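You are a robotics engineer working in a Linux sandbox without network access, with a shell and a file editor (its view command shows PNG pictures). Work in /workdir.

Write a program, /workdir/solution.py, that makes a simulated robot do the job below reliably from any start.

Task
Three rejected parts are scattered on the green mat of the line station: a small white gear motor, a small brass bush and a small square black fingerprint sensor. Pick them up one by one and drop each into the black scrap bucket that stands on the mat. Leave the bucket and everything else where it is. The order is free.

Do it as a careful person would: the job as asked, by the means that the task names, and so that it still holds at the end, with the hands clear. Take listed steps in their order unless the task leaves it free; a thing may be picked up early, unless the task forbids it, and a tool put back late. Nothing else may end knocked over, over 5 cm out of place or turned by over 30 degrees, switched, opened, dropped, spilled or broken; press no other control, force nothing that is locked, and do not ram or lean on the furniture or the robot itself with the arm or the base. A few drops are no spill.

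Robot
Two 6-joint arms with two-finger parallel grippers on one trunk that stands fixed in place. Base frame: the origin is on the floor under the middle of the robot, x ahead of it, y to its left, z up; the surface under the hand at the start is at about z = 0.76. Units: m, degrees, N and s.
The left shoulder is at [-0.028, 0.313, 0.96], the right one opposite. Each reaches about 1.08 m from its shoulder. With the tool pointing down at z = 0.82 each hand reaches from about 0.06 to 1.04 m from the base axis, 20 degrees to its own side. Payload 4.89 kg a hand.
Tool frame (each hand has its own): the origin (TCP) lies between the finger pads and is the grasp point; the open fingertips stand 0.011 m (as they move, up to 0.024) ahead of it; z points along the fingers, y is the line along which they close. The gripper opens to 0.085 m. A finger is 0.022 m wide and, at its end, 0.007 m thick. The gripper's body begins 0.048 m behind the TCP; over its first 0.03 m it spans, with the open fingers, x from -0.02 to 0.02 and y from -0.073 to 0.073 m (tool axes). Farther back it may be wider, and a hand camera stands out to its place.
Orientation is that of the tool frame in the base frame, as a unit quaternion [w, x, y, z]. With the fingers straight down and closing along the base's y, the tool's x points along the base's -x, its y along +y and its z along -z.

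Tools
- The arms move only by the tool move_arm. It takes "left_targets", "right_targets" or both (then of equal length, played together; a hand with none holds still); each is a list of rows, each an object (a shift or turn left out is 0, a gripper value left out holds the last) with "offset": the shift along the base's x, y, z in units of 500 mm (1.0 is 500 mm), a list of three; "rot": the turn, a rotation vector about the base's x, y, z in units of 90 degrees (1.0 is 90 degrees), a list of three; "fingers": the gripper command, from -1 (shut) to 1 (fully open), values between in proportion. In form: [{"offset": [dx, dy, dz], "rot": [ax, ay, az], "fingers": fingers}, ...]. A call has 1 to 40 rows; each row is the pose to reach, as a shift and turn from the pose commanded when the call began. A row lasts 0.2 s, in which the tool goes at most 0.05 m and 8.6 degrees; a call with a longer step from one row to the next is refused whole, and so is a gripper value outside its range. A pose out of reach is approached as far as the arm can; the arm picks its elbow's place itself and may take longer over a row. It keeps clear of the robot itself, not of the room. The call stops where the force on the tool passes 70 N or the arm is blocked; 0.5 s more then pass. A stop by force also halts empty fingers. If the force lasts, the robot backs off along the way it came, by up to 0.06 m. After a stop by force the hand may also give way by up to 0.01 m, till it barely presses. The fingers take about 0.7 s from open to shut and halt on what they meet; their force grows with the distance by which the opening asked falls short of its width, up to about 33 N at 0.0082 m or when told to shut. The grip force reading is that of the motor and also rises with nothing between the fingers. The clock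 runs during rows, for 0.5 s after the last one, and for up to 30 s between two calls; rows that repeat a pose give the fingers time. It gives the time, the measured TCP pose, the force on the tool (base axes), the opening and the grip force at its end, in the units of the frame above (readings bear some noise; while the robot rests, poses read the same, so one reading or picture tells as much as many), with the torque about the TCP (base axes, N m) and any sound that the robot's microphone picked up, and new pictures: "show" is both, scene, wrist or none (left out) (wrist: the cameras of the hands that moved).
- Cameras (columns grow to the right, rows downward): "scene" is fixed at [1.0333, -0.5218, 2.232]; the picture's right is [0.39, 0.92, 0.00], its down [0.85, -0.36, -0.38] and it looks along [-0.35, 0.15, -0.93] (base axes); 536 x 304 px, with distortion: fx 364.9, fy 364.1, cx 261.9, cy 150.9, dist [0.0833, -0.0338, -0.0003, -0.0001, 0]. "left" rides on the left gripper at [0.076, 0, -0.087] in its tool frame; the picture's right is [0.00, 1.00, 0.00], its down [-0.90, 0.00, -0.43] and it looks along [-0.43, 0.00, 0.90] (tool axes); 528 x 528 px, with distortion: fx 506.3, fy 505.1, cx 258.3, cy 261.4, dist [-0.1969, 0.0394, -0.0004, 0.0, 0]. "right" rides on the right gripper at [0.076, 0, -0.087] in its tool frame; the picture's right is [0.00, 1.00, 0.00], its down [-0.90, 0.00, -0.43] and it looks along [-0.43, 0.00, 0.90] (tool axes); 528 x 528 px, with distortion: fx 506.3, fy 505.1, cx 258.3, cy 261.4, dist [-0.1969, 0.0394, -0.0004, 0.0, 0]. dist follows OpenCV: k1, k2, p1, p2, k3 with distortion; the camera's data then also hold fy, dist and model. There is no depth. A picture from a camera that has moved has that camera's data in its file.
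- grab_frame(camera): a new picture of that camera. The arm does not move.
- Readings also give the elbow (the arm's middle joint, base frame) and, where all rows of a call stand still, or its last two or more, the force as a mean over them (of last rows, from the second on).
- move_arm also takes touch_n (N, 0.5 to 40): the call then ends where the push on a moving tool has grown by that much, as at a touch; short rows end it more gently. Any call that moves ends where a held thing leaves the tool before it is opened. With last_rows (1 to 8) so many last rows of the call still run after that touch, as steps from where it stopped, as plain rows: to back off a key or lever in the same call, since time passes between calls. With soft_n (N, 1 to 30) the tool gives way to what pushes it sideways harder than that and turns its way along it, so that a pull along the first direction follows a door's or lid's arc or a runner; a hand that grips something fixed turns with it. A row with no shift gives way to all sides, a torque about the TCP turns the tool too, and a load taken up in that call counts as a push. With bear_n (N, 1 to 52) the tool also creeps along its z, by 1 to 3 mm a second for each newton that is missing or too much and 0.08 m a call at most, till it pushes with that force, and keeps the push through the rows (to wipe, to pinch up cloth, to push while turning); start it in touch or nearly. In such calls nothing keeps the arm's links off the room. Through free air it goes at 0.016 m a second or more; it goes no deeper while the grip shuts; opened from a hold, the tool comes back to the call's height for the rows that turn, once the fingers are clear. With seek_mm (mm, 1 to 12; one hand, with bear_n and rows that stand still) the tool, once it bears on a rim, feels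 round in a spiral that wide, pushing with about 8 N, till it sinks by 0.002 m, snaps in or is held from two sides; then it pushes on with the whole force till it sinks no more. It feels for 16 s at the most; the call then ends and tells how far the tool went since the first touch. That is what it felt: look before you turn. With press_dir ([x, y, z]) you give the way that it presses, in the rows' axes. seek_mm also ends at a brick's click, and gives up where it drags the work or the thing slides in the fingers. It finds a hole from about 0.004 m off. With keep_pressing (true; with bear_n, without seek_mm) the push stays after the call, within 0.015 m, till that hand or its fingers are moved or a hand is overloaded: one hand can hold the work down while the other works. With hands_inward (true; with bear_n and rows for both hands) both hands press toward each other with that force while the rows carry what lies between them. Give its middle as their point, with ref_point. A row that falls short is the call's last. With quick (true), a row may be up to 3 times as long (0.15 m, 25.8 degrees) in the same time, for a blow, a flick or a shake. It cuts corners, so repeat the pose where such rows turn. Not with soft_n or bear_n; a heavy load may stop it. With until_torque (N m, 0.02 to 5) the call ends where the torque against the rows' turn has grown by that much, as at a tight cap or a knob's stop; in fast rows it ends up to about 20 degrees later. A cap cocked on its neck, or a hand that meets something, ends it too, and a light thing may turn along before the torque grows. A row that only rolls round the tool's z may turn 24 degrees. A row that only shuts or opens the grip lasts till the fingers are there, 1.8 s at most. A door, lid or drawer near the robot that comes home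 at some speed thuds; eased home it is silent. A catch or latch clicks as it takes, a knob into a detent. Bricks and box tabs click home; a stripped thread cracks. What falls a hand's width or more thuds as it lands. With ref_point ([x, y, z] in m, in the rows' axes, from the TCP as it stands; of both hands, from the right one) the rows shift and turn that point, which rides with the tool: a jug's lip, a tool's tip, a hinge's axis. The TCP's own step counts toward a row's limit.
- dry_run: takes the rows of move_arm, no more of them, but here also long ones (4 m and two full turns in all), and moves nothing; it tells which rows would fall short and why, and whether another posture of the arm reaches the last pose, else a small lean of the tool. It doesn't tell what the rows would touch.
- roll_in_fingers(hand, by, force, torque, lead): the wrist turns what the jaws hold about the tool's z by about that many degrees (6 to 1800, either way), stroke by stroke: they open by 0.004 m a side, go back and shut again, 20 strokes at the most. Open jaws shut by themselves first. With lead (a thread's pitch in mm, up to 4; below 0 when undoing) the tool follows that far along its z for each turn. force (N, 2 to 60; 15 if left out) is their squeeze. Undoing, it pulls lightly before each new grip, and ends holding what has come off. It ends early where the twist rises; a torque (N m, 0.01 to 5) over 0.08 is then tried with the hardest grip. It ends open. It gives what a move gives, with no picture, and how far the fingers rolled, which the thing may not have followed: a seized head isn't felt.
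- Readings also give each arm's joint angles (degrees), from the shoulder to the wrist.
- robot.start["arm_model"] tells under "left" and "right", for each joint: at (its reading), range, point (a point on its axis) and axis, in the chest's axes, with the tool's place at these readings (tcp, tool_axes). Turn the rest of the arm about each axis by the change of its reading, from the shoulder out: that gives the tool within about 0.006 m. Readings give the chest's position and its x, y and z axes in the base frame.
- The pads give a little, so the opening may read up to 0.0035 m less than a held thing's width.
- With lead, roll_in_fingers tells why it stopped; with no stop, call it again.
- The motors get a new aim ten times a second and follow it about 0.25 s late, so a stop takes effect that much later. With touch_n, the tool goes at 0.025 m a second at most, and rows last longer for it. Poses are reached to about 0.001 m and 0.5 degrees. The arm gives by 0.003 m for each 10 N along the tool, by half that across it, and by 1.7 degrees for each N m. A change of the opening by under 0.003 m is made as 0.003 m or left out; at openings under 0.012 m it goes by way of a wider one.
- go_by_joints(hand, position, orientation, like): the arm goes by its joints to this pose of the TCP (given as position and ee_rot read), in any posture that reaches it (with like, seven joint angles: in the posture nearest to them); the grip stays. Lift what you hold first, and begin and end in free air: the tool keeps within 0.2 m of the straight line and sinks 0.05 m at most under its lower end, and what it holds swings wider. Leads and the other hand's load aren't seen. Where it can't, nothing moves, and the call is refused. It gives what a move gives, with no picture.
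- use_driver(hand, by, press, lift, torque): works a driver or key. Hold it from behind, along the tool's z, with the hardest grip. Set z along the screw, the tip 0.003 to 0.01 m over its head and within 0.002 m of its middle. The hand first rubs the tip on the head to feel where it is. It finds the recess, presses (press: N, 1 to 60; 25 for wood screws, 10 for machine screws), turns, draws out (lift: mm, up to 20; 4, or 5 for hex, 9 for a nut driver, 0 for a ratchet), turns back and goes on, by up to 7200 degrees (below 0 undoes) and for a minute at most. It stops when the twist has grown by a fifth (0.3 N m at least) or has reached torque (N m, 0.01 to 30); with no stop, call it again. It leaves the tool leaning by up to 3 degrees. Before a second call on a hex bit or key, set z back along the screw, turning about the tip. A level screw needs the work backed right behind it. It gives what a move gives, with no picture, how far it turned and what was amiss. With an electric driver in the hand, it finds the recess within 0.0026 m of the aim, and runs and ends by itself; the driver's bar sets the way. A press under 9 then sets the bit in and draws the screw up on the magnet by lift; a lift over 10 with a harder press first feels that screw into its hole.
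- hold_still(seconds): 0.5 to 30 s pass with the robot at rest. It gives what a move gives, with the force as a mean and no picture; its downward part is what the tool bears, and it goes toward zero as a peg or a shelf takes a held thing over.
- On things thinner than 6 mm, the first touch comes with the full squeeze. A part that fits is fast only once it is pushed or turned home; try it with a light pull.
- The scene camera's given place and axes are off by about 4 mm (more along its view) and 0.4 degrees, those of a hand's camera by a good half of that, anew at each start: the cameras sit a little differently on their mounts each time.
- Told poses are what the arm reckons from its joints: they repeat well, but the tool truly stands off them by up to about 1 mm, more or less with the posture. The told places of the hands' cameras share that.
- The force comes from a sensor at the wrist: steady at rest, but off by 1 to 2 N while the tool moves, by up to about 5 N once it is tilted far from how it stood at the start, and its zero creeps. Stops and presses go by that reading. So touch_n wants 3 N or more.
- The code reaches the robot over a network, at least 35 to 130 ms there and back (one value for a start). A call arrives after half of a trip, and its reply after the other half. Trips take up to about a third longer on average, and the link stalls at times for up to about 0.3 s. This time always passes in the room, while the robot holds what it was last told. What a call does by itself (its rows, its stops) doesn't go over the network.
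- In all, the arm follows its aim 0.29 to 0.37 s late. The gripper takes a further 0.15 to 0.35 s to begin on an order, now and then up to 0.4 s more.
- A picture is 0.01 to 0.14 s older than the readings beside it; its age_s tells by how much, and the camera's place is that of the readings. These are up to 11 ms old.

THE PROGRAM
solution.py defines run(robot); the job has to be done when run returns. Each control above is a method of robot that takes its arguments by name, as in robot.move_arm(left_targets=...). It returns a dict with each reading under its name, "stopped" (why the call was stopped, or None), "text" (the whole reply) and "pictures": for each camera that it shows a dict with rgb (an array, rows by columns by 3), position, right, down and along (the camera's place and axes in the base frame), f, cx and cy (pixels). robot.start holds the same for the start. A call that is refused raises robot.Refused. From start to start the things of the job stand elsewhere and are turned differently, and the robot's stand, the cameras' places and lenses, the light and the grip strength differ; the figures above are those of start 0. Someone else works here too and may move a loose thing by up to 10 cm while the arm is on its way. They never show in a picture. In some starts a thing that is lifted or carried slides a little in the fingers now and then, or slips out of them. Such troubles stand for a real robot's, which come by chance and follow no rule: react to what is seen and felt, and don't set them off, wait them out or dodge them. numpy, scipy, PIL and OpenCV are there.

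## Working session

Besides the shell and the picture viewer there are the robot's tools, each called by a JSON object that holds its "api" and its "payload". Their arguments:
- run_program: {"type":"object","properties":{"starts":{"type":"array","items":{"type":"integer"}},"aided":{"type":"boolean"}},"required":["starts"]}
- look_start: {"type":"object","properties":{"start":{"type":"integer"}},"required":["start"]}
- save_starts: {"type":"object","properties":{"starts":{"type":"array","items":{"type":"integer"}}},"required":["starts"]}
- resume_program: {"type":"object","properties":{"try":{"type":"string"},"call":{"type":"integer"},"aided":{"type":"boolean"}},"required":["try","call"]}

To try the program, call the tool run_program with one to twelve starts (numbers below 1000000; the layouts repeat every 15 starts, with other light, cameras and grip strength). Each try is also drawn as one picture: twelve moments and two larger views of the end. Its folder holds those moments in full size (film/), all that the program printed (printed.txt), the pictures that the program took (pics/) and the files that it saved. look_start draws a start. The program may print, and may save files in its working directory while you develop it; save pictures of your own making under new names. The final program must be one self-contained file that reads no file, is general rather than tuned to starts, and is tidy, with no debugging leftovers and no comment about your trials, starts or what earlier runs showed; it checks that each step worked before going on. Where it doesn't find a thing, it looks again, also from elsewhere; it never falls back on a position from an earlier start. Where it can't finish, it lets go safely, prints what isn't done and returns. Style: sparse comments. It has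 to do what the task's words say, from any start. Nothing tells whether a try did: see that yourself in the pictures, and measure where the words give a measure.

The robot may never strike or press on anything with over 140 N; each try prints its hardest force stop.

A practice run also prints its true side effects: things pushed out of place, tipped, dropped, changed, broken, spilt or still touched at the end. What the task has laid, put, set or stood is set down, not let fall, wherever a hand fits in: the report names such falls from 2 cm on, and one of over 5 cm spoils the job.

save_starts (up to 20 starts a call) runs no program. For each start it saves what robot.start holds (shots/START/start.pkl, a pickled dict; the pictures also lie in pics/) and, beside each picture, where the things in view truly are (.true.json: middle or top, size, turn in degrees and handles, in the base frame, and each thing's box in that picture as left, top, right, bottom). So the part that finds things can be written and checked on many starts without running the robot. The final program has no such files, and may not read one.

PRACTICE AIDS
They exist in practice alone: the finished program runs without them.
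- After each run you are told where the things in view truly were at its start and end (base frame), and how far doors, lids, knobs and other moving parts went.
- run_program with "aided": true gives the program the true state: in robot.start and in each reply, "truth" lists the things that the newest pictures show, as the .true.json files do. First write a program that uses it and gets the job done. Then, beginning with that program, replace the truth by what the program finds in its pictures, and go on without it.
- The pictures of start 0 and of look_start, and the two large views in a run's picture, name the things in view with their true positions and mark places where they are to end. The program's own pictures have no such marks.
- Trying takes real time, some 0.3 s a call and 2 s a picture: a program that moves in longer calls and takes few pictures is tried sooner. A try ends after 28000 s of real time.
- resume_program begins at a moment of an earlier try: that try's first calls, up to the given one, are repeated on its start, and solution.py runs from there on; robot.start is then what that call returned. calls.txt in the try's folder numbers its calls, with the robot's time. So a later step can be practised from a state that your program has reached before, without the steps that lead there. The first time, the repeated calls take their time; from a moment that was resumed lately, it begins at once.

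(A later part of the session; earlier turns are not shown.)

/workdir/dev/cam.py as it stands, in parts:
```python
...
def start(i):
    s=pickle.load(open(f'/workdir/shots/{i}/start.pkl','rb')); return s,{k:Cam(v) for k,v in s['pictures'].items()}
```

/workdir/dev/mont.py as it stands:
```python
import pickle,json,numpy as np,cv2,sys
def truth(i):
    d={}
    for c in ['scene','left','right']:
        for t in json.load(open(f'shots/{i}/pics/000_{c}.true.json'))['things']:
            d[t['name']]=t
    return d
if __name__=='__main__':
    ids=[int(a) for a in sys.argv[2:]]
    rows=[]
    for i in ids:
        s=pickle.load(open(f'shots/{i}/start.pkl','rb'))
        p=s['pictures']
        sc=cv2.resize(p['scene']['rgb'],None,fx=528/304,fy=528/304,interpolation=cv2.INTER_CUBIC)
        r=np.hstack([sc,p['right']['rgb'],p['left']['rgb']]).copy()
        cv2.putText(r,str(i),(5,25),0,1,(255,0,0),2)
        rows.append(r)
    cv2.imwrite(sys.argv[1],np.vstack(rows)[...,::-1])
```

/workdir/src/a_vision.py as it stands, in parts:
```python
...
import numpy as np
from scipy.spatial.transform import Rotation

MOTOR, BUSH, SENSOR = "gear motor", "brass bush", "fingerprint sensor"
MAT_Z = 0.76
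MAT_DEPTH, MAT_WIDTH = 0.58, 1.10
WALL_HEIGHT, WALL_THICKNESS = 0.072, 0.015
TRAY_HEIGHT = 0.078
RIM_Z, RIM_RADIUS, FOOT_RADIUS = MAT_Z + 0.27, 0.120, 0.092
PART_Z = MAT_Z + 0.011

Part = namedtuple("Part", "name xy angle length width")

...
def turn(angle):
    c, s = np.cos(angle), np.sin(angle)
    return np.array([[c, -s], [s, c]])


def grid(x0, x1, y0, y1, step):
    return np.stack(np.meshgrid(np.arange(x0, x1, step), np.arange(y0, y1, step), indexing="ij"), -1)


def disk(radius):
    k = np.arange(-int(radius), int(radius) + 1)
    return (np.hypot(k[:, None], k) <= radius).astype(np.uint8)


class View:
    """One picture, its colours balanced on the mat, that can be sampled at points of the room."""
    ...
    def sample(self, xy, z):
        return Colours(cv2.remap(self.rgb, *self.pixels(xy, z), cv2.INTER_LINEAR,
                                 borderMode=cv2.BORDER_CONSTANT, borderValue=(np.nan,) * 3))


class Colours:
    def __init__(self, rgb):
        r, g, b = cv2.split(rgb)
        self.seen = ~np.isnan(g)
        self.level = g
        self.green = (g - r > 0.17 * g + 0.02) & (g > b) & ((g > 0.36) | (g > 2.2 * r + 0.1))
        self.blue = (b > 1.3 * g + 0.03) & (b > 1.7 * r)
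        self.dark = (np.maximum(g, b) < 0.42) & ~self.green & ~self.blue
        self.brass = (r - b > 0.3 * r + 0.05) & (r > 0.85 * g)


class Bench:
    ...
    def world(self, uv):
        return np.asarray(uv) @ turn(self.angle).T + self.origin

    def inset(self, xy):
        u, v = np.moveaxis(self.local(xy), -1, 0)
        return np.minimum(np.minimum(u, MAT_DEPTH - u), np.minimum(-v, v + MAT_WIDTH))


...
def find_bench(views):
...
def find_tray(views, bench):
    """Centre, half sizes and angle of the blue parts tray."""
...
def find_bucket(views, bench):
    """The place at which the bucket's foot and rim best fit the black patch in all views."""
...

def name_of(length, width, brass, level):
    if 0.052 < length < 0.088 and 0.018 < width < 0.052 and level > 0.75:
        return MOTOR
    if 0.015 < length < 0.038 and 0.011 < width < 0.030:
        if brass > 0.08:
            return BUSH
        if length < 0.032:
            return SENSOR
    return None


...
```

```bash
cd /workdir; python3 - <<'E'
s=open('src/a_vision.py').read()
a=s.index('def name_of')
s=s[:a]+'''def name_of(length, width, colours, blob):
    if 0.052 < length < 0.088 and 0.018 < width < 0.052 and colours.level[blob].mean() > 0.75:
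        return MOTOR
    if 0.015 < length < 0.038 and 0.011 < width < 0.030:
        if colours.brass[blob].mean() > 0.08:
            return BUSH
        if length < 0.032 and colours.grey[blob].mean() > 0.55:
            return SENSOR
    return None


def measure(points):
    """Middle, direction of the broader end, length and width of a blob."""
    centroid = points.mean(0)
    axis = np.linalg.eigh(np.cov(points.T))[1][:, 1]
    angle = np.arctan2(axis[1], axis[0])
    local = (points - centroid) @ turn(angle)
    shift = (local[:, 0].min() + local[:, 0].max()) / 2
    return centroid + shift * axis, angle + np.pi * (shift > 0), *np.ptp(local, axis=0)


def solid(mask, step):
    """The mask with small holes filled and thin lines removed."""
    mask = cv2.morphologyEx(mask.astype(np.uint8), cv2.MORPH_CLOSE, disk(0.002 / step))
    for outline in cv2.findContours(mask, cv2.RETR_LIST, cv2.CHAIN_APPROX_SIMPLE)[0]:
        if 0 < cv2.contourArea(outline, True) * step ** 2 < 0.001:
            cv2.drawContours(mask, [outline], 0, 1, -1)
    return cv2.morphologyEx(mask, cv2.MORPH_OPEN, disk(0.0035 / step))


def find_parts(view, bench):
    """The parts that lie on the mat in this view."""
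    eye, height = view.position[:2], view.position[2] - PART_Z
    step = np.clip(height / 500, 0.0005, 0.001)
    reach = 1.25 * height
    u, v = bench.local(eye)
    cells = grid(max(u - reach, -0.02), min(u + reach, MAT_DEPTH + 0.02),
                 max(v - reach, -MAT_WIDTH - 0.02), min(v + reach, 0.02), step)
    if not cells.size:
        return []
    cells = bench.world(cells)
    colours = view.sample(cells, PART_Z)
    ground = colours.green | colours.blue
    on_mat = bench.inset(eye + (cells - eye) * (1 + (PART_Z - MAT_Z) / height)) > 0.002
    things = solid(on_mat & ~ground, step)
    # The second mask frees a part whose outline runs into something black.
    bright = solid(on_mat & ~ground & (colours.level > 0.62), step)
    parts, pad = [], int(0.01 / step)
    for mask in (things, bright):
        count, labels, stats, _ = cv2.connectedComponentsWithStats(mask)
        for i in range(1, count):
            left, top, w, h, area = stats[i]
            if not 1.3e-4 < area * step ** 2 < 3.2e-3:
                continue
            if min(left, top, mask.shape[1] - left - w, mask.shape[0] - top - h) < pad:
                continue
            blob = labels == i
            halo = cv2.dilate(blob.astype(np.uint8), disk(0.006 / step)).astype(bool)
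            if not colours.seen[halo].all() or ground[halo & ~blob].mean() < 0.5:
                continue
            xy, angle, length, width = measure(cells[blob])
            name = name_of(length, width, colours, blob)
            if name and all(np.linalg.norm(xy - p.xy) > p.length / 2 + 0.005 for p in parts):
                others = cells[::4, ::4][((things > 0) & colours.seen & ~halo)[::4, ::4]]
                clutter = others[np.linalg.norm(others - xy, axis=1) < 0.07]
                parts.append(Part(name, xy, angle, length, width, clutter, np.hypot(height, np.linalg.norm(xy - eye))))
    return parts
'''
s=s.replace('"name xy angle length width"','"name xy angle length width clutter distance"')
s=s.replace("        self.brass =","        self.grey = (np.abs(g - r) < 0.15 * g + 0.04) & (np.abs(b - r) < 0.2 * g + 0.04)\n        self.brass =")
s=s.replace("from scipy.spatial.transform","from scipy.spatial.distance import cdist\nfrom scipy.spatial.transform")
open('src/a_vision.py','w').write(s)
E
python3 dev/t_vis.py 0 100 | grep -E "FALSE|MISS|^[a-z]" | cut -c1-260
cat > src/b_plan.py <<'E'


# ---------------------------------------------------------------- planning
# A pose is [x, y, z, lean about x, lean about y, yaw]; all zero angles mean fingers straight down.

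Grasp = namedtuple("Grasp", "arm top hover low width opening")

FULL_OPENING = 0.085
TRAVEL_Z = RIM_Z + 0.095
HOVER = 0.10
UP = np.array([0.0, 0.0, 1.0])


def wrap(angle):
    return (angle + np.pi) % (2 * np.pi) - np.pi


def tool_axes(pose):
    pose = np.asarray(pose)
    lean = Rotation.from_rotvec(pose[..., 3:6] * [1, 1, 0])
    yaw = Rotation.from_rotvec(pose[..., 3:6] * UP)
    return (lean * yaw).as_matrix() * [-1, 1, -1]


def make_pose(xy, z, yaw, pitch=0.0, roll=0.0):
    """With a positive pitch the fingers point the way the camera looks."""
    return np.array([*xy, z, *(turn(yaw) @ [roll, -pitch]), yaw])


def shifted(pose, shift):
    return np.concatenate([pose[:3] + shift, pose[3:]])


def backed(pose, distance):
    return shifted(pose, -distance * tool_axes(pose)[:, 2])


def raised(pose):
    return shifted(pose, max(0.0, TRAVEL_Z - pose[2]) * UP)


def steps_between(a, b, shift, degrees):
    angle = np.hypot(np.linalg.norm(b[3:5] - a[3:5]), b[5] - a[5])
    return max(np.linalg.norm(b[:3] - a[:3]) / shift, np.degrees(angle) / degrees)


def along(*poses, shift=0.04):
    legs = [np.linspace(a, b, 2 + int(steps_between(a, b, shift, 20))) for a, b in zip(poses, poses[1:])]
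    return np.concatenate(legs)


def fingertip(opening):
    """How far the fingertips stand ahead of the TCP; they swing forward as they shut."""
    return np.sqrt(0.0575 ** 2 - (opening / 2 - 0.0057) ** 2) - 0.033


def tip_depth(pose, opening):
    """How far the lowest corner of a fingertip lies under the TCP."""
    x, y, z = np.abs(tool_axes(pose)[2])
    return 0.010 * x + (opening / 2 + 0.007) * y + fingertip(opening) * z


def gripper_spheres(opening):
    """Rows of x, y, z and radius in the tool frame."""
    half, tip = opening / 2, fingertip(opening)
    finger = [(x, half + 0.006, tip - back, 0.007) for x in (-0.005, 0.005) for back in (0.007, 0.018, 0.03)]
    knuckle = np.linspace((half + 0.023, tip - 0.051), (0.058, -0.08), 4)
    finger += [(x, y, z, 0.011) for x in (-0.008, 0.008) for y, z in knuckle] + [(0, 0.02, -0.07, 0.023)]
    camera = [(0.08, 0, -0.1, 0.022), (0.05, 0, -0.115, 0.012), (-0.044, 0, -0.093, 0.023), (-0.044, 0, -0.115, 0.023)]
    return np.vstack([finger, np.array(finger) * [1, -1, 1, 1], camera, (0, 0, -0.115, 0.043)])


class Arm:
    UPPER, FORE, OFFSET = 0.425, 0.392, 0.134

    def __init__(self, side, start):
        self.side, self.sign = side, 1 if side == "left" else -1
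        self.base = np.add(start["chest position"], start["arm_model"][side]["point"][0])

    def heading(self, xy):
        """The direction in which the arm stretches to have its wrist over xy."""
        d = xy - self.base[:2]
        aside = np.arcsin(np.minimum(self.OFFSET / np.linalg.norm(d, axis=-1), 1))
        return np.arctan2(d[..., 1], d[..., 0]) + self.sign * aside

    def shape(self, poses, opening):
        """Spheres round the gripper, the wrist and the two long links, and whether all poses are in reach."""
        axes, tcp = tool_axes(poses), poses[:, :3]
        tool = axes[:, :, 2]
        wrist = tcp - 0.242 * tool
        heading = self.heading(wrist[:, :2])
        out = np.stack([np.cos(heading), np.sin(heading), 0 * heading], -1)
        left = np.cross(UP, out)
        link = np.cross(tool, left)
        bend = np.linalg.norm(link, axis=1)
        link /= bend[:, None]
        knee = wrist - 0.1 * link
        cuff = knee + self.sign * 0.127 * left
        far, high = np.sum((cuff - self.base) * out, 1), cuff[:, 2] - self.base[2]
        span = np.hypot(far, high)
        fold = np.clip((self.UPPER ** 2 + span ** 2 - self.FORE ** 2) / (2 * self.UPPER * span), -1, 1)
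        rise = np.arctan2(high, far) + np.arccos(fold)
        elbow = self.base + self.UPPER * (np.cos(rise)[:, None] * out + np.sin(rise)[:, None] * UP)
        inward = -self.sign * 0.138 * left
        twist = np.sum(-axes[:, :, 0] * link, 1)
        reachable = np.all((span > 0.17) & (span < 0.80) & (rise < 2.45) & (bend > 0.5) & (twist > -0.96)
                           & (np.abs(poses[:, 5] - heading) < 2.8))

        def rod(a, b, count, radius):
            centres = np.linspace(a, b, count, axis=1)
            return np.dstack([centres, np.full(centres.shape[:2], radius)])

        local = gripper_spheres(opening)
        centres = tcp[:, None] + local[:, :3] @ axes.swapaxes(1, 2)
        gripper = np.dstack([centres, np.broadcast_to(local[:, 3], centres.shape[:2])])
        joints = np.hstack([rod(tcp - 0.14 * tool, wrist - 0.02 * tool, 6, 0.044),
                            rod(wrist, knee - 0.02 * link, 5, 0.045),
                            rod(knee, cuff + self.sign * 0.025 * left, 6, 0.045)])
        links = np.hstack([rod(cuff, elbow, 12, 0.046), rod(elbow, elbow + inward, 3, 0.065),
                           rod(elbow + inward, self.base + inward, 9, 0.062)])
        return gripper, joints, links, reachable


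def sphere_gap(a, b):
    a, b = a.reshape(-1, 4), b.reshape(-1, 4)
    return np.min(cdist(a[:, :3], b[:, :3]) - a[:, 3:] - b[:, 3])


def box_gap(points, radii, low, high):
    beyond = np.maximum(np.maximum(np.subtract(low, points), points - high), 0)
    return np.min(np.linalg.norm(beyond, axis=-1) - radii)


class Room:
    """What the arms have to keep clear of."""

    WALL_TOP = MAT_Z + WALL_HEIGHT
    # Boxes in the bench's frame: three walls, two posts, the rail with its sheets and the lamp.
    FURNITURE = np.array([
        [(0.02, 0.0, 0), (1, 0.02, WALL_TOP)],
        [(0.02, -MAT_WIDTH - 0.02, 0), (1, -MAT_WIDTH, WALL_TOP)],
        [(MAT_DEPTH, -MAT_WIDTH, 0), (1, 0, WALL_TOP)],
        [(MAT_DEPTH - 0.005, -0.05, 0), (1, 0.02, 2)],
        [(MAT_DEPTH - 0.005, -MAT_WIDTH - 0.02, 0), (1, -MAT_WIDTH + 0.05, 2)],
        [(MAT_DEPTH - 0.025, -MAT_WIDTH, 1.2), (1, 0, 2)],
        [(0.15, -MAT_WIDTH, 1.6), (1, 0, 2)]])
    LAMP_CORD = np.linspace((0.35, -0.62, 1.6, 0.02), (0.56, -0.85, 1.17, 0.02), 12)

    def __init__(self, bench, tray, bucket):
        self.bench, self.tray, self.bucket = bench, tray, bucket

    def bucket_gap(self, spheres):
        radial = np.linalg.norm(spheres[..., :2] - self.bucket, axis=-1)
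        z = np.clip(spheres[..., 2], MAT_Z, RIM_Z)
        wall = np.interp(z, [MAT_Z, RIM_Z - 0.08, RIM_Z], [FOOT_RADIUS, RIM_RADIUS - 0.006, RIM_RADIUS - 0.004])
        sideways = np.maximum(np.abs(radial - wall) - 0.012, 0)
        return np.min(np.hypot(sideways, spheres[..., 2] - z) - spheres[..., 3])

    def furniture_gap(self, spheres):
        local = np.column_stack([self.bench.local(spheres[:, :2]), spheres[:, 2:]])
        gap = box_gap(local[:, None, :3], local[:, 3:], self.FURNITURE[:, 0], self.FURNITURE[:, 1])
        gap = min(gap, sphere_gap(local, self.LAMP_CORD))
        if self.tray is not None:
            centre, half, angle = self.tray
            points = np.column_stack([(spheres[:, :2] - centre) @ turn(angle), spheres[:, 2]])
            gap = min(gap, box_gap(points, spheres[:, 3], (*-half, 0), (*half, MAT_Z + TRAY_HEIGHT)))
        return gap

    def risk(self, arm, poses, opening, other, clutter=()):
        """Zero for a roomy path, more for a tight one, infinite for one that touches or is out of reach."""
        gripper, joints, links, reachable = arm.shape(poses, opening)
        if not reachable:
            return np.inf
        hand = np.hstack([gripper, joints])
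        spheres = np.hstack([hand, links]).reshape(-1, 4)
        own = np.linalg.norm(hand[:, :, None, :3] - links[:, None, -9:, :3], axis=-1) - hand[..., 3:] - 0.062
        bulky = spheres[spheres[:, 3] > 0.02]
        gaps = [(self.bucket_gap(spheres), 0.03), (self.furniture_gap(spheres) - 0.002, 0.014),
                (own.min(), 0.03), (sphere_gap(bulky, other) - 0.01, 0.04),
                (np.min(bulky[:, 2] - bulky[:, 3]) - MAT_Z - 0.005, 0.02)]
        low = spheres[spheres[:, 2] - spheres[:, 3] < MAT_Z + 0.024]
        if len(clutter) and len(low):
            gaps.append((np.min(cdist(low[:, :2], clutter) - low[:, 3:]), 0.01))
        return sum(np.inf if gap < 0 else 3 * max(0, 1 - gap / wanted) ** 2 for gap, wanted in gaps)


def cheapest(options, risk):
    """The option with the least sum of its own cost and its risk; options are (cost, option)."""
    best, least = None, np.inf
    for cost, option in sorted(options, key=lambda pair: pair[0]):
        if cost >= least:
            break
        total = cost + risk(option)
        if total < least:
            best, least = option, total
    return best


def grasp_options(arm, part):
    """Ways to hold the part, each with a cost that prefers an upright hand."""
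    heading = arm.heading(part.xy)
    if part.name == MOTOR:
        gearbox = part.xy + turn(part.angle) @ [0.012, 0]
        holds = [(part.angle + k * np.pi, gearbox, 0.032, 0.0) for k in (0, 1)]
        holds += [(part.angle + k * np.pi, part.xy, 0.064, 0.8) for k in (0.5, 1.5)]
        rolls = {0: 0.0, 8: 0.4, -8: 0.4, 16: 1.2, -16: 1.2, 24: 3.0, -24: 3.0}
    else:
        holds = [(yaw, part.xy, 0.021, 0.0) for yaw in np.radians(np.arange(0, 360, 15))]
        rolls = {0: 0.0, 8: 1.5, -8: 1.5}
    for yaw, xy, width, hold_cost in holds:
        twist = wrap(yaw - heading)
        opening = min(width + 0.022, FULL_OPENING)
        for pitch in (0, 8, -8, 16, -16, 24, -24, 32, -32, 40, -40, 50, -50):
            for roll, roll_cost in rolls.items():
                cost = hold_cost + roll_cost * width / 0.032 + (pitch / 28) ** 2 + abs(pitch) / 80 + 0.15 * abs(twist)
                yield cost, (arm, make_pose(xy, MAT_Z, heading + twist, *np.radians([pitch, roll])), width, opening)


def make_grasp(arm, spot, width, opening):
    """The poses that bring the fingertips down to the mat at that spot, their lowest corners beside it."""
    axes = tool_axes(spot)
    low = shifted(backed(spot, fingertip(opening)), axes[:, 0] * axes[2, 0] * 0.0095)
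    low[2] = MAT_Z + tip_depth(spot, opening)
    hover = backed(low, HOVER)
    return Grasp(arm, raised(hover), hover, low, width, opening)


def plan_drop(room, arm, pose, opening, other):
    """A pose with the fingers in the bucket's mouth, turned as little as may be from this pose."""
    heading = arm.heading(room.bucket)
    options = []
    for lean in (0, 15, 30, 45):
        for short in (0.0, 0.03):
            for depth in (0.05, 0.02, -0.01):
                for yaw in (pose[5], heading, heading - 1.5, heading + 1.5):
                    drop = make_pose(room.bucket - turn(heading) @ [short, 0], RIM_Z - depth, heading, np.radians(lean))
                    drop[5] = yaw
                    options.append((lean / 30 + 20 * short + 12 * (0.05 - depth) + 0.2 * abs(yaw - pose[5]), drop))
    return cheapest(options, lambda drop: room.risk(arm, along(pose, raised(drop), drop), opening, other))


def plan_grasp(room, arms, part, others, bias):
    """The safest grasp from which the same arm also reaches the bucket."""
    def risk(option):
        grasp = make_grasp(*option)
        arm, other = grasp.arm, others[grasp.arm]
        total = room.risk(arm, along(grasp.low, grasp.hover, shift=0.02), grasp.opening, other, part.clutter)
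        if np.isfinite(total):
            total += room.risk(arm, along(grasp.hover, grasp.top), FULL_OPENING, other)
            eye = grasp.hover[:3] + tool_axes(grasp.hover) @ [0.076, 0, -0.087]
            sight = np.linspace((*eye, 0.01), (*part.xy, PART_Z, 0.01), 6)[:-1]
            total += 2.0 * (room.bucket_gap(sight) < 0)
        return total

    able = [arm for arm in arms if plan_drop(
        room, arm, make_pose(arm.base[:2] + [0.45, -0.25 * arm.sign], TRAVEL_Z, 0), FULL_OPENING, others[arm]) is not None]
    options = [(cost + bias(*option[:2]), option) for arm in able for cost, option in grasp_options(arm, part)]
    best = cheapest(options, risk)
    return best and make_grasp(*best)


def rest_pose(arm):
    """Out of the other arm's way, with the camera on the bench."""
    if arm.side == "left":
        return make_pose((0.38, 0.20), 1.2, np.radians(-65), np.radians(25))
    return make_pose((0.33, -0.82), 1.2, np.radians(45), np.radians(20))
E
cat > dev/t_plan.py <<'E'
import sys,time;sys.path[:0]=['dev','src']
exec(open('src/a_vision.py').read()+open('src/b_plan.py').read())
import pickle
from mont import truth
s=pickle.load(open('shots/0/start.pkl','rb')); arms=[Arm(k,s) for k in ('left','right')]
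def body(a,p): return np.hstack(a.shape(p[None],.085)[:3])[0]
others={arms[0]:body(arms[1],rest_pose(arms[1])),arms[1]:body(arms[0],rest_pose(arms[0]))}
def show(g,room):
    gr,j,l,_=g.arm.shape(along(g.low,g.hover,g.top,shift=.01),g.opening); sp=np.hstack([gr,j,l]).reshape(-1,4)
    d=plan_drop(room,g.arm,g.top,g.opening,others[g.arm])
    return f"{g.arm.side[0]} w{g.width} yaw {np.degrees(g.low[5]):.0f} lean {np.degrees(turn(-g.low[5])@g.low[3:5]).round()} gaps {room.bucket_gap(sp):.3f} {room.furniture_gap(sp):.3f} drop "+('None' if d is None else f"{d[2]:.2f} {np.degrees(np.hypot(*d[3:5])):.0f}")
if __name__=='__main__':
  print([a.shape(rest_pose(a)[None],.085)[3] for a in arms])
  for a in arms:
    p=make_pose(s[a.side+'_position'][:2],s[a.side+'_position'][2],0); print(a.shape(p[None],.085)[2][0,11],s[a.side+'_elbow'])
  for i in range(15):
    for k in range(i,100,15):
        st=pickle.load(open(f'shots/{k}/start.pkl','rb')); W=[View(st['pictures'][n]) for n in ('left','right')]
        b=find_bench(W)
        if b: break
    T=truth(i); room=Room(b,find_tray(W,b),np.array(T['scrap bin']['centre'][:2]))
    for n in (MOTOR,BUSH,SENSOR):
        t0=time.time(); p=Part(n,np.array(T[n]['centre'][:2]),np.radians(T[n]['yaw']-90),0,0,(),0)
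        g=plan_grasp(room,arms,p,others,lambda a,p:0)
        print(i,n[:5],'d %.3f'%np.linalg.norm(p.xy-room.bucket),g and show(g,room),'%.1fs'%(time.time()-t0))
E
python3 dev/t_plan.py
```

```text
16 [0.319 0.046] 0.0 tray (array([ 0.473, -0.117]), array([0.113, 0.066])) bucket [-7.  3.]  FALSE right fingerprint sensor [ 0.475 -0.043] 0.031 0.017 0.1 0.1 0.1
23 [ 0.323 -0.005] 0.5 tray (array([ 0.471, -0.12 ]), array([0.112, 0.067])) bucket [5. 1.]  FALSE right gear motor [ 0.74  -0.465] 0.059 0.025 0.1 0.1 0.1
28 [0.321 0.042] 0.0 tray (array([ 0.47 , -0.121]), array([0.113, 0.069])) bucket [-2. -0.]  MISS right brass bush 485,294 0.1 0.1 0.1
gear motor 133 [0.0001 0.0035 0.0066 0.0121]
brass bush 146 [0.0008 0.0034 0.0062 0.0115]
fingerprint sensor 63 [0.0004 0.0032 0.0056 0.0076]
bucket 94 [0.001  0.0045 0.0085 0.0143]
ang 133 [-2.148630e+01 -4.930000e-02  4.410300e+00  1.607398e+02]
gear motor [[0.0604, 0.0295], [0.0709, 0.0401], [0.0822, 0.0519]]
brass bush [[0.0219, 0.0155], [0.0277, 0.0242], [0.0373, 0.0292]]
fingerprint sensor [[0.021, 0.0199], [0.0237, 0.0227], [0.0273, 0.0245]]
[np.True_, np.True_]
[0.11638863 0.37357873 1.37870148 0.046     ] [0.1122, 0.3679, 1.379]
[-0.09241604 -0.33099176  1.34655346  0.046     ] [-0.088, -0.3249, 1.3472]
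0 gear  d 0.433 r w0.032 yaw 83 lean [0. 0.] gaps 0.139 0.022 drop 0.98 0 0.0s
0 brass d 0.315 r w0.021 yaw -15 lean [0. 0.] gaps 0.122 0.169 drop 0.98 0 0.1s
0 finge d 0.291 r w0.021 yaw -30 lean [0. 0.] gaps 0.094 0.090 drop 0.98 0 0.1s
1 gear  d 0.280 l w0.064 yaw -88 lean [0. 0.] gaps 0.085 0.020 drop 1.01 15 0.1s
1 brass d 0.219 l w0.021 yaw -75 lean [0. 0.] gaps 0.033 0.094 drop 0.98 0 0.1s
1 finge d 0.213 r w0.021 yaw 15 lean [0. 0.] gaps 0.030 0.184 drop 0.98 0 0.1s
2 gear  d 0.314 l w0.032 yaw -27 lean [0. 0.] gaps 0.140 0.057 drop 1.01 15 0.1s
2 brass d 0.233 l w0.021 yaw -45 lean [0. 0.] gaps 0.040 0.153 drop 1.01 15 0.1s
2 finge d 0.359 r w0.021 yaw -60 lean [0. 0.] gaps 0.083 0.171 drop 0.98 0 0.1s
3 gear  d 0.208 r w0.032 yaw -67 lean [0. 0.] gaps 0.026 0.143 drop 0.98 0 0.0s
3 brass d 0.302 r w0.021 yaw -15 lean [0. 0.] gaps 0.108 0.202 drop 0.98 0 0.1s
3 finge d 0.342 r w0.021 yaw -60 lean [0. 0.] gaps 0.144 0.175 drop 0.98 0 0.0s
4 gear  d 0.348 r w0.032 yaw -61 lean [0. 0.] gaps 0.129 0.118 drop 0.98 0 0.1s
4 brass d 0.238 r w0.021 yaw 15 lean [  0. -24.] gaps 0.028 0.016 drop 0.98 0 0.2s
4 finge d 0.362 r w0.021 yaw -60 lean [0. 0.] gaps 0.164 0.176 drop 0.98 0 0.1s
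5 gear  d 0.274 l w0.032 yaw -128 lean [24.  8.] gaps 0.028 0.013 drop 1.04 30 0.3s
5 brass d 0.246 l w0.021 yaw -45 lean [0. 0.] gaps 0.053 0.141 drop 1.04 30 0.1s
5 finge d 0.292 r w0.021 yaw -45 lean [0. 0.] gaps 0.089 0.172 drop 0.98 0 0.1s
6 gear  d 0.377 l w0.032 yaw -93 lean [0. 0.] gaps 0.202 0.027 drop 1.04 45 0.1s
6 brass d 0.312 r w0.021 yaw 15 lean [0. 0.] gaps 0.114 0.121 drop 0.98 0 0.1s
6 finge d 0.550 r w0.021 yaw -75 lean [0. 0.] gaps 0.218 0.156 drop 0.98 0 0.1s
7 gear  d 0.486 r w0.032 yaw 66 lean [0. 0.] gaps 0.150 0.026 drop 0.98 0 0.0s
7 brass d 0.345 r w0.021 yaw 15 lean [0. 0.] gaps 0.056 0.115 drop 0.98 0 0.1s
7 finge d 0.321 r w0.021 yaw -60 lean [0. 0.] gaps 0.124 0.202 drop 0.98 0 0.1s
8 gear  d 0.305 r w0.032 yaw -39 lean [-0. 16.] gaps 0.018 0.042 drop 0.98 0 0.1s
8 brass d 0.371 l w0.021 yaw -45 lean [0. 0.] gaps 0.184 0.099 drop 1.04 45 0.1s
8 finge d 0.324 r w0.021 yaw -45 lean [0. 0.] gaps 0.034 0.134 drop 0.98 0 0.1s
9 gear  d 0.225 r w0.032 yaw 11 lean [0. 0.] gaps 0.034 0.169 drop 0.98 0 0.0s
9 brass d 0.346 r w0.021 yaw 15 lean [0. 0.] gaps 0.041 0.089 drop 0.98 0 0.1s
9 finge d 0.514 r w0.021 yaw -75 lean [0. 0.] gaps 0.268 0.076 drop 0.98 0 0.1s
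10 gear  d 0.224 r w0.032 yaw -48 lean [-0. -8.] gaps 0.044 0.172 drop 0.98 0 0.0s
10 brass d 0.172 r w0.021 yaw -30 lean [  0. -16.] gaps 0.021 0.084 drop 0.98 0 0.1s
10 finge d 0.421 r w0.021 yaw -60 lean [0. 0.] gaps 0.224 0.177 drop 0.98 0 0.1s
11 gear  d 0.366 r w0.032 yaw 67 lean [0. 0.] gaps 0.069 0.019 drop 0.98 0 0.1s
11 brass d 0.362 l w0.021 yaw -45 lean [0. 0.] gaps 0.167 0.097 drop 1.04 45 0.1s
11 finge d 0.393 r w0.021 yaw -45 lean [0. 0.] gaps 0.182 0.119 drop 0.98 0 0.1s
12 gear  d 0.323 r w0.064 yaw -4 lean [ -0. -16.] gaps 0.032 0.017 drop 0.98 0 0.1s
12 brass d 0.284 r w0.021 yaw 0 lean [0. 0.] gaps 0.097 0.177 drop 0.98 0 0.0s
12 finge d 0.338 r w0.021 yaw -60 lean [0. 0.] gaps 0.142 0.172 drop 0.98 0 0.1s
13 gear  d 0.247 l w0.032 yaw -75 lean [0. 0.] gaps 0.043 0.034 drop 0.98 0 0.0s
13 brass d 0.277 l w0.021 yaw -75 lean [0. 0.] gaps 0.092 0.012 drop 0.98 0 0.1s
13 finge d 0.224 r w0.021 yaw -30 lean [ 0. 16.] gaps 0.031 0.112 drop 0.98 0 0.1s
14 gear  d 0.293 l w0.032 yaw -81 lean [0. 0.] gaps 0.089 0.097 drop 1.04 45 0.1s
14 brass d 0.396 l w0.021 yaw -75 lean [0. 0.] gaps 0.201 0.015 drop 1.04 45 0.2s
14 finge d 0.171 r w0.021 yaw 75 lean [  0. -16.] gaps 0.020 0.203 drop 0.98 0 0.3s
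```

```bash
cd /workdir; python3 - <<'E'
s=open('src/b_plan.py').read()
s=s.replace('''    """The option with the least sum of its own cost and its risk; options are (cost, option)."""''','''    """Of (cost, option) pairs, the option with the least sum of cost and risk, and that sum."""''')
s=s.replace('''            best, least = option, total
    return best
''','''            best, least = option, total
    return best, least
''')
a=s.index('    able = [arm'); b=s.index('def rest_pose')
s=s[:a]+'''    options = []
    for arm in others:
        carry = make_pose(arm.base[:2] + [0.45, -0.25 * arm.sign], TRAVEL_Z, arm.heading(room.bucket))
        drop_cost = plan_drop(room, arm, carry, FULL_OPENING, others[arm])[1]
        options += [(cost + drop_cost + bias(*option[:2]), option) for cost, option in grasp_options(arm, part)]
    best = cheapest(options, risk)[0]
    return best and make_grasp(*best)


'''+s[b:]
s=s.replace("def plan_grasp(room, arms, part, others, bias)","def plan_grasp(room, part, others, bias)")
open('src/b_plan.py','w').write(s)
s=open('dev/t_plan.py').read()
s=s.replace("others[g.arm])","others[g.arm])[0]").replace("plan_grasp(room,arms,p","plan_grasp(room,p")
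open('dev/t_plan.py','w').write(s)
E
cat > src/c_job.py <<'E'


# ---------------------------------------------------------------- doing

class Job:
    def __init__(self, robot):
        self.robot, self.state = robot, robot.start
        self.left, self.right = self.arms = [Arm(side, robot.start) for side in ("left", "right")]
        self.room = None
        self.todo = [MOTOR, BUSH, SENSOR]
        self.seen = {}
        self.misses = []

    def pose(self, arm):
        w, x, y, z = self.state[arm.side + "_ee_rot"]
        axes = Rotation.from_quat([x, y, z, w]).as_matrix()
        position = np.array(self.state[arm.side + "_position"])
        lean = np.cross(-UP, axes[:, 2])
        lean /= np.sinc(np.arccos(np.clip(-axes[2, 2], -1, 1)) / np.pi)
        spin = Rotation.from_rotvec(-lean).apply(-axes[:, 0])
        heading = arm.heading((position - 0.242 * axes[:, 2])[:2])
        return np.array([*position, *lean[:2], heading + wrap(np.arctan2(spin[1], spin[0]) - heading)])

    def opening(self, arm):
        return self.state[arm.side + "_opening"]

    def partner(self, arm):
        return self.left if arm is self.right else self.right

    def obstacle(self, arm, pose=None):
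        pose = self.pose(arm) if pose is None else pose
        spheres = np.hstack(arm.shape(pose[None], FULL_OPENING)[:3])[0]
        return spheres[spheres[:, 3] > 0.02]

    def play(self, arm, poses, opening=None, **options):
        """Run through the poses, a row for each. False if the robot stopped the call."""
        while len(poses):
            start = self.pose(arm)
            count = min(40, 1 + np.sum(np.abs(poses[1:, 5] - start[5]) < 2.0))
            turns = Rotation.from_matrix(tool_axes(poses[:count]) @ tool_axes(start).T).as_rotvec()
            rows = [{"offset": ((pose[:3] - start[:3]) / 0.5).tolist(), "rot": (rot / (np.pi / 2)).tolist()}
                    for pose, rot in zip(poses, turns)]
            if opening is not None:
                rows[0]["fingers"] = float(np.clip(2 * opening / FULL_OPENING - 1, -1, 1))
            self.state = self.robot.move_arm(**{arm.side + "_targets": rows}, **options)
            if self.state["stopped"]:
                return False
            poses = poses[count:]
        return True

    def move(self, arm, *goals, stride=0.04, **options):
        """Go through the goals, easing in and out of each leg. True if the last one was reached."""
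        poses, start = [], self.pose(arm)
        for goal in goals:
            count = int(np.ceil(steps_between(start, goal, stride, 8)))
            speeds = np.array([1 / 3, 2 / 3] + [1] * max(count - 2, 0) + [2 / 3, 1 / 3] if count > 1 else [1])
            poses += [start + t * (goal - start) for t in np.cumsum(speeds) / speeds.sum()]
            start = goal
        finished = self.play(arm, np.array(poses + [start]), **options)
        return finished and steps_between(self.pose(arm), start, 0.004, 2) < 1

    def set_fingers(self, arm, opening):
        fingers = float(np.clip(2 * opening / FULL_OPENING - 1, -1, 1))
        self.state = self.robot.move_arm(**{arm.side + "_targets": [{"fingers": fingers}]})

    def route(self, arm, goal):
        """Goals that lead up past the bucket's rim and over to the goal, or None if there is no clear way."""
        pose, other = self.pose(arm), self.obstacle(self.partner(arm))
        opening = self.opening(arm)
        lift = []
        if pose[2] < TRAVEL_Z - 0.01:
            asides = [(0.0, (0, 0))] + [(r * 10, turn(a) @ [r, 0]) for r in (0.03, 0.07) for a in np.arange(8) * np.pi / 4]
            bends = [(cost, shifted(pose, [*aside, 0.02 * bool(cost)])) for cost, aside in asides]
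            bend = cheapest(bends, lambda p: self.room.risk(arm, along(p, raised(p)), opening, other))[0]
            lift = [raised(pose)] if bend is None else [bend, raised(bend)]
            pose = lift[-1]
        middle = make_pose(arm.base[:2] + [0.42, -0.3 * arm.sign * (arm is self.left)], TRAVEL_Z + 0.03, (pose[5] + goal[5]) / 2)
        ways = [(0, [goal]), (2, [middle, goal])]
        way = cheapest(ways, lambda goals: self.room.risk(arm, along(pose, *goals)[1:], opening, other))[0]
        return way and lift + way

    def travel(self, arm, goal, **options):
        if steps_between(self.pose(arm), goal, 0.004, 2) < 1:
            return True
        goals = self.route(arm, goal)
        return goals is not None and self.move(arm, *goals, **options)

    def make_way(self, arm):
        """Send the other arm to its rest."""
        other = self.partner(arm)
        return self.travel(other, rest_pose(other), opening=FULL_OPENING)

    def photograph(self, camera):
        return View(self.robot.grab_frame(camera=camera)["pictures"][camera])

    def note(self, views):
        """Record the parts that these views show, each from the nearest camera; return their names."""
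        parts = [part for view in views for part in find_parts(view, self.room.bench)]
        parts = {part.name: part for part in sorted(parts, key=lambda part: -part.distance)}
        self.seen.update(parts)
        return set(parts)

    def look(self, arm):
        """Find the bucket anew with all three cameras. Returns this hand's view and whether the bucket was seen."""
        views = [self.photograph(camera) for camera in (arm.side, self.partner(arm).side, "scene")]
        bucket = find_bucket(views, self.room.bench)
        if bucket is not None:
            moved = np.linalg.norm(bucket - self.room.bucket) > 0.015
            self.room.bucket = bucket if moved else (2 * self.room.bucket + bucket) / 3
        return views[0], bucket is not None

    def survey(self):
        """Find the bench, the tray and the bucket from high over the front of the bench."""
        views = [View(self.robot.start["pictures"][arm.side]) for arm in self.arms]
        for x, y in ((0.33, -0.62), (0.27, -0.5), (0.42, -0.72)):
            for arm, xy in ((self.right, (x, y)), (self.left, (x + 0.03, -0.1))):
                self.move(arm, make_pose(xy, 1.26, 0), opening=FULL_OPENING)
            views += [self.photograph(arm.side) for arm in self.arms]
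            bench = find_bench(views)
            bucket = bench and find_bucket(views + [self.photograph("scene")], bench)
            if bucket is not None:
                self.room = Room(bench, find_tray(views, bench), bucket)
                self.note(views)
                return True
        return False

    def viewpoints(self):
        """Places and headings from which the camera sees all the mat, round the bucket too."""
        bench = self.room.bench
        for v in (-0.88, -0.52, -0.16):
            yield bench.world((0.06, v)), 1.24, 0.0
        for angle in np.radians([90, -90, 30, -30, 150, -150]):
            yield self.room.bucket + turn(angle) @ [0.19, 0], TRAVEL_Z + 0.03, angle + np.pi
        for u, v in ((0.36, -0.14), (0.36, -0.88), (0.36, -0.4), (0.36, -0.64), (0.1, -0.7), (0.1, -0.3)):
            yield bench.world((u, v)), TRAVEL_Z, 0.0

    def look_from(self, xy, z, yaw):
        """Take a look with whichever hand gets there best."""
        options = []
        for arm in self.arms:
            heading = arm.heading(xy)
            for twist in (0, 0.8, -0.8):
                for lean in (0, 15):
                    pose = make_pose(xy, z, heading, np.radians(lean))
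                    pose[5] = heading + wrap(yaw + twist - heading)
                    away = np.linalg.norm(self.pose(arm)[:2] - xy)
                    options.append((abs(twist) + lean / 15 + away, (arm, pose)))
        others = self.resting()
        best = cheapest(options, lambda o: self.room.risk(o[0], o[1][None], FULL_OPENING, others[o[0]]))[0]
        if best and self.make_way(best[0]) and self.travel(*best, opening=FULL_OPENING):
            return self.note([self.look(best[0])[0]])
        return set()

    def resting(self):
        """For each arm, the other one at its rest."""
        return {self.partner(arm): self.obstacle(arm, rest_pose(arm)) for arm in self.arms}

    def search(self, name):
        return any(name in self.look_from(*viewpoint) for viewpoint in self.viewpoints())

    def plan(self, name, current=None):
        """A grasp unlike those that failed, and like the current one if that still does."""
        def unlike(a, b):
            return np.linalg.norm(a[3:5] - b[3:5]) + abs(a[5] - b[5])

        def bias(arm, pose):
            cost = sum(1.5 * max(0, 1 - unlike(pose, miss.low) / 0.6) for miss in self.misses
                       if miss.arm is arm and np.linalg.norm(miss.low[:2] - pose[:2]) < 0.04)
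            if current:
                cost += min(3 * unlike(pose, current.low), 1.5) if arm is current.arm else 2
            return cost

        return plan_grasp(self.room, self.seen[name], self.resting(), bias)

    def approach(self, name):
        """Bring a hand over the part, planning anew after each look. Returns the grasp that a close look confirms."""
        grasp, close = None, False
        for _ in range(8):
            grasp = self.plan(name, grasp)
            if grasp is None:
                print(f"There is no clear way to the {name} where it was seen.")
                return None
            arm = grasp.arm
            pose = self.pose(arm)
            if close and steps_between(pose, grasp.hover, 0.015, 12) < 1:
                return grasp
            shortcut = along(pose, grasp.hover)[1:]
            close = (steps_between(raised(pose), grasp.top, 0.05, 30) < 1
                     and np.isfinite(self.room.risk(arm, shortcut, FULL_OPENING, self.resting()[arm])))
            if close:
                arrived = self.move(arm, grasp.hover, opening=FULL_OPENING)
            else:
                arrived = self.make_way(arm) and self.travel(arm, grasp.top, opening=FULL_OPENING)
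            if not arrived:
                self.misses.append(grasp)
                return None
            if name not in self.note([self.look(arm)[0]]) and close:
                return None
        return None

    def holding(self, arm, width):
        return 0.35 * width < self.opening(arm) < width + 0.012

    def take(self, grasp):
        """Feel down to the mat round the part, grip it and lift it."""
        arm = grasp.arm
        near = backed(grasp.low, 0.032)
        self.set_fingers(arm, grasp.opening)
        if self.move(arm, grasp.hover, near, stride=0.025):
            self.move(arm, backed(grasp.low, -0.006), stride=0.003, touch_n=4)
            pose = self.pose(arm)
            if abs(pose[2] - grasp.low[2]) < 0.007:
                swing = fingertip(grasp.width) - fingertip(grasp.opening)
                self.move(arm, shifted(pose, (swing + 0.002) * UP))
                self.set_fingers(arm, 0)
                if self.holding(arm, grasp.width) and self.move(arm, grasp.hover, stride=0.02):
                    return self.holding(arm, grasp.width)
        return False

    def drop(self, grasp):
        """Carry the part to the bucket and let go with the fingers in its mouth."""
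        arm = grasp.arm
        other = self.obstacle(self.partner(arm))
        over = None
        for _ in range(5):
            pose = raised(self.pose(arm))
            goal = plan_drop(self.room, arm, pose, FULL_OPENING, other)[0]
            if goal is None:
                return False
            if over is not None and np.linalg.norm(over - self.room.bucket) < 0.015:
                if self.move(arm, raised(goal), goal, stride=0.02) and self.holding(arm, grasp.width):
                    self.set_fingers(arm, FULL_OPENING)
                    self.state = self.robot.hold_still(seconds=0.5)
                    return self.opening(arm) > grasp.width + 0.01 and self.move(arm, raised(goal))
            elif self.travel(arm, raised(goal), stride=0.03):
                over = self.room.bucket
                if not self.look(arm)[1]:
                    over = None
            if not self.holding(arm, grasp.width):
                return False
        return False

    def fetch(self, name):
        grasp = self.approach(name)
        if grasp is None:
            return False
        if not self.take(grasp):
            self.misses.append(grasp)
            self.set_fingers(grasp.arm, grasp.opening)
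            self.move(grasp.arm, grasp.hover, stride=0.02)
            return False
        return self.drop(grasp)

    def work(self):
        if not self.survey():
            print("Not done: the bench and its scrap bucket were not found.")
            return
        tries = dict.fromkeys(self.todo, 0)
        while self.todo and min(tries[name] for name in self.todo) < 8:
            name = min(self.todo, key=lambda n: (n not in self.seen, tries[n]))
            tries[name] += 1
            if name not in self.seen and not self.search(name):
                tries[name] += 3
                continue
            if self.fetch(name):
                self.todo.remove(name)
            self.seen.pop(name, None)
        for arm in self.arms:
            self.make_way(arm)
        print("Not done: " + ", ".join(self.todo) if self.todo else "All three parts are in the scrap bucket.")


def run(robot):
    Job(robot).work()
E
cat > src/z_debug.py <<'E'


import pickle as _pk, time as _time
_run = run
class _Spy:
    def __init__(s, r):
        s.r = r; s.start = r.start; s.Refused = r.Refused; s.frames = []; s.truth = {}; s.t = 0; s.state = r.start
        s._see(r.start)
    def _see(s, o):
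        for t in o.get("truth") or []:
            old = s.truth.get(t["name"])
            if old and (np.linalg.norm(np.subtract(old["centre"], t["centre"])) > .003):
                print(f"   TRUTH t={s.t} {t['name']} {old['centre']} -> {t['centre']} tilt {t['tilt']}")
            s.truth[t["name"]] = t
        for c, p in (o.get("pictures") or {}).items():
            q = dict(p); q["rgb"] = cv2.imencode(".png", p["rgb"])[1]
            s.frames.append((s.t, c, q, dict(s.truth), {k: v for k, v in s.state.items() if k.endswith(("position", "rot", "opening"))}))
    def __getattr__(s, n):
        f = getattr(s.r, n)
        def g(**k):
            o = f(**k)
            if "time_s" in o: s.t = o["time_s"]
            if n != "grab_frame":
                s.state = o
                h = "left" if "left_targets" in k else "right"
                extra = {a: b for a, b in o.items() if "sound" in a or "heard" in a}
                print(f" t={s.t} {n} {h} rows={len(k.get(h + '_targets', []))} {o.get(h + '_position')} open={o.get(h + '_opening')} F={o.get(h + '_ft_force')} {extra or ''} {('STOP ' + o['stopped'][:110]) if o.get('stopped') else ''}")
                known = ("left", "right", "time_s", "chest", "stopped in")
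                for l in o["text"].split("\n"):
                    if not l.startswith(known): print("   TEXT", l[:200])
            s._see(o)
            return o
        return g
def _trace(cls, name, show=lambda r: r):
    f = getattr(cls, name)
    def g(self, *a, **k):
        r = f(self, *a, **k)
        print(f"{name}({a[0] if a and isinstance(a[0], str) else ''}) -> {show(self, r)}")
        return r
    setattr(cls, name, g)
def _err(job, name, xy):
    t = job.robot.truth.get(name)
    return f"{np.round(xy, 3)}" + (f" err {np.round((xy - t['centre'][:2]) * 1000)}" if t else "")
_trace(Job, "look", lambda j, r: f"bucket {r[1]} {_err(j, 'scrap bin', j.room.bucket)}")
_trace(Job, "note", lambda j, r: "; ".join(f"{n} {_err(j, n, j.seen[n].xy)} {j.seen[n].length:.3f}x{j.seen[n].width:.3f} c{len(j.seen[n].clutter)}" for n in r))
_trace(Job, "plan", lambda j, g: g and f"{g.arm.side} {np.round(g.low[:3], 3)} yaw {np.degrees(g.low[5]):.0f} lean {np.degrees(turn(-g.low[5]) @ g.low[3:5]).round()} w {g.width}")
_trace(Job, "survey", lambda j, r: r and f"{j.room.bench.origin.round(3)} {np.degrees(j.room.bench.angle):.1f} {_err(j, 'scrap bin', j.room.bucket)}")
for _n in ("take", "drop", "fetch", "search"): _trace(Job, _n, lambda j, r: r)
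def run(robot):
    spy = _Spy(robot)
    try: _run(spy)
    finally: _pk.dump(spy.frames, open("frames.pkl", "wb"))
E
cat > build.sh <<'E'
#!/bin/bash
cd /workdir; cat src/a_vision.py src/b_plan.py src/c_job.py > solution.py
[ "$1" = dbg ] && cat src/z_debug.py >> solution.py
python3 -c "import ast;ast.parse(open('solution.py').read())" && wc -l solution.py
E
chmod +x build.sh; ./build.sh dbg; python3 dev/t_plan.py | grep " l w"
```

```text
815 solution.py
1 gear  d 0.280 l w0.064 yaw -88 lean [0. 0.] gaps 0.085 0.020 drop 1.01 15 0.1s
5 gear  d 0.274 l w0.032 yaw -128 lean [24.  8.] gaps 0.028 0.013 drop 1.04 30 0.4s
13 gear  d 0.247 l w0.032 yaw -75 lean [0. 0.] gaps 0.043 0.034 drop 0.98 0 0.1s
13 brass d 0.277 l w0.021 yaw -75 lean [0. 0.] gaps 0.092 0.012 drop 0.98 0 0.2s
```

{"api": "run_program", "payload": {"starts": [0], "aided": true}}

```text
start 0: the program ran to its end; ended at 122 s after 81 calls; force stops 0; side effects: none; picture: runs/007_start0/film.png
truly, at the start (base frame, m): gear motor middle [0.573, -0.024, 0.771], turned 173.0 degrees; scrap bin middle [0.786, -0.401, 0.895], turned 80.0 degrees; brass bush middle [0.471, -0.403, 0.768], turned -132.0 degrees; fingerprint sensor middle [0.605, -0.629, 0.766], turned -73.0 degrees
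truly, at the end (base frame, m): gear motor middle [0.784, -0.467, 0.775], turned -94.0 degrees; scrap bin middle [0.786, -0.401, 0.895], turned 80.0 degrees; fingerprint sensor middle [0.716, -0.442, 0.776], turned -149.0 degrees
0.603 -0.629  0.782] yaw -30 lean [0. 0.] w 0.021
 t=85.2 move_arm right rows=11 [0.6021, -0.629, 1.1244] open=0.0852 F=[-0.4, 0.7, -1.0]  
look() -> bucket True [ 0.798 -0.401] err [12. -0.]
note() -> fingerprint sensor [ 0.603 -0.63 ] err [-2. -1.] 0.022x0.021 c0
plan(fingerprint sensor) -> right [ 0.603 -0.63   0.782] yaw -30 lean [0. 0.] w 0.021
 t=88.5 move_arm right rows=10 [0.6033, -0.6303, 0.8827] open=0.0852 F=[-0.2, 0.6, 0.1]  
look() -> bucket True [ 0.798 -0.401] err [12. -0.]
note() -> fingerprint sensor [ 0.603 -0.63 ] err [-2. -1.] 0.023x0.021 c0
plan(fingerprint sensor) -> right [ 0.603 -0.63   0.782] yaw -30 lean [0. 0.] w 0.021
 t=91.2 move_arm right rows=1 [0.6033, -0.6304, 0.8829] open=0.0432 F=[-0.3, 0.4, 0.2]  
 t=93.4 move_arm right rows=7 [0.6031, -0.6301, 0.8139] open=0.0432 F=[-0.5, 0.2, -0.5]  
 t=97.0 move_arm right rows=16 [0.603, -0.63, 0.7811] open=0.0432 F=[-0.5, 0.0, 1.2]  STOP stopped in row 15 (right hand): the force on the tool changed by as much as was asked; the commanded pose now 
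 t=98.1 move_arm right rows=2 [0.6029, -0.6299, 0.7854] open=0.0432 F=[-0.9, 0.3, -0.2]  
 t=100.2 move_arm right rows=1 [0.6028, -0.6298, 0.7854] open=0.0227 F=[-1.0, 0.4, -0.3]  
 t=102.6 move_arm right rows=8 [0.6036, -0.6303, 0.8819] open=0.0227 F=[-0.3, 0.2, -1.4]  
   TRUTH t=102.6 fingerprint sensor [0.604, -0.631, 0.766] -> [0.605, -0.631, 0.863] tilt 0
take() -> True
 t=108.5 move_arm right rows=26 [0.7981, -0.4007, 1.125] open=0.0227 F=[-1.2, 0.2, -0.3]  
   TRUTH t=108.5 fingerprint sensor [0.605, -0.631, 0.863] -> [0.799, -0.401, 1.106] tilt 0
look() -> bucket True [ 0.793 -0.401] err [ 7. -0.]
 t=112.0 move_arm right rows=12 [0.7926, -0.4009, 0.9802] open=0.0227 F=[-0.5, 0.2, -0.2]  
   TRUTH t=112.0 fingerprint sensor [0.799, -0.401, 1.106] -> [0.794, -0.402, 0.961] tilt 0
 t=113.8 move_arm right rows=1 [0.7926, -0.401, 0.9803] open=0.0848 F=[-0.5, 0.2, 0.0] {'heard': 'thud'} 
   TEXT heard: thud
   TRUTH t=113.8 gear motor [0.785, -0.464, 0.775] -> [0.784, -0.467, 0.775] tilt 180
   TRUTH t=113.8 fingerprint sensor [0.794, -0.402, 0.961] -> [0.716, -0.442, 0.776] tilt 90
 t=114.9 hold_still right rows=0 [0.7926, -0.4009, 0.9803] open=0.0848 F=[-0.4, 0.0, 0.0]  
 t=117.0 move_arm right rows=7 [0.793, -0.4011, 1.1248] open=0.0848 F=[-0.6, 0.3, -0.7]  
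drop() -> True
fetch(fingerprint sensor) -> True
 t=121.5 move_arm right rows=19 [0.3301, -0.8202, 1.2003] open=0.0848 F=[0.0, 1.1, 0.2]  
All three parts are in the scrap bucket.
```

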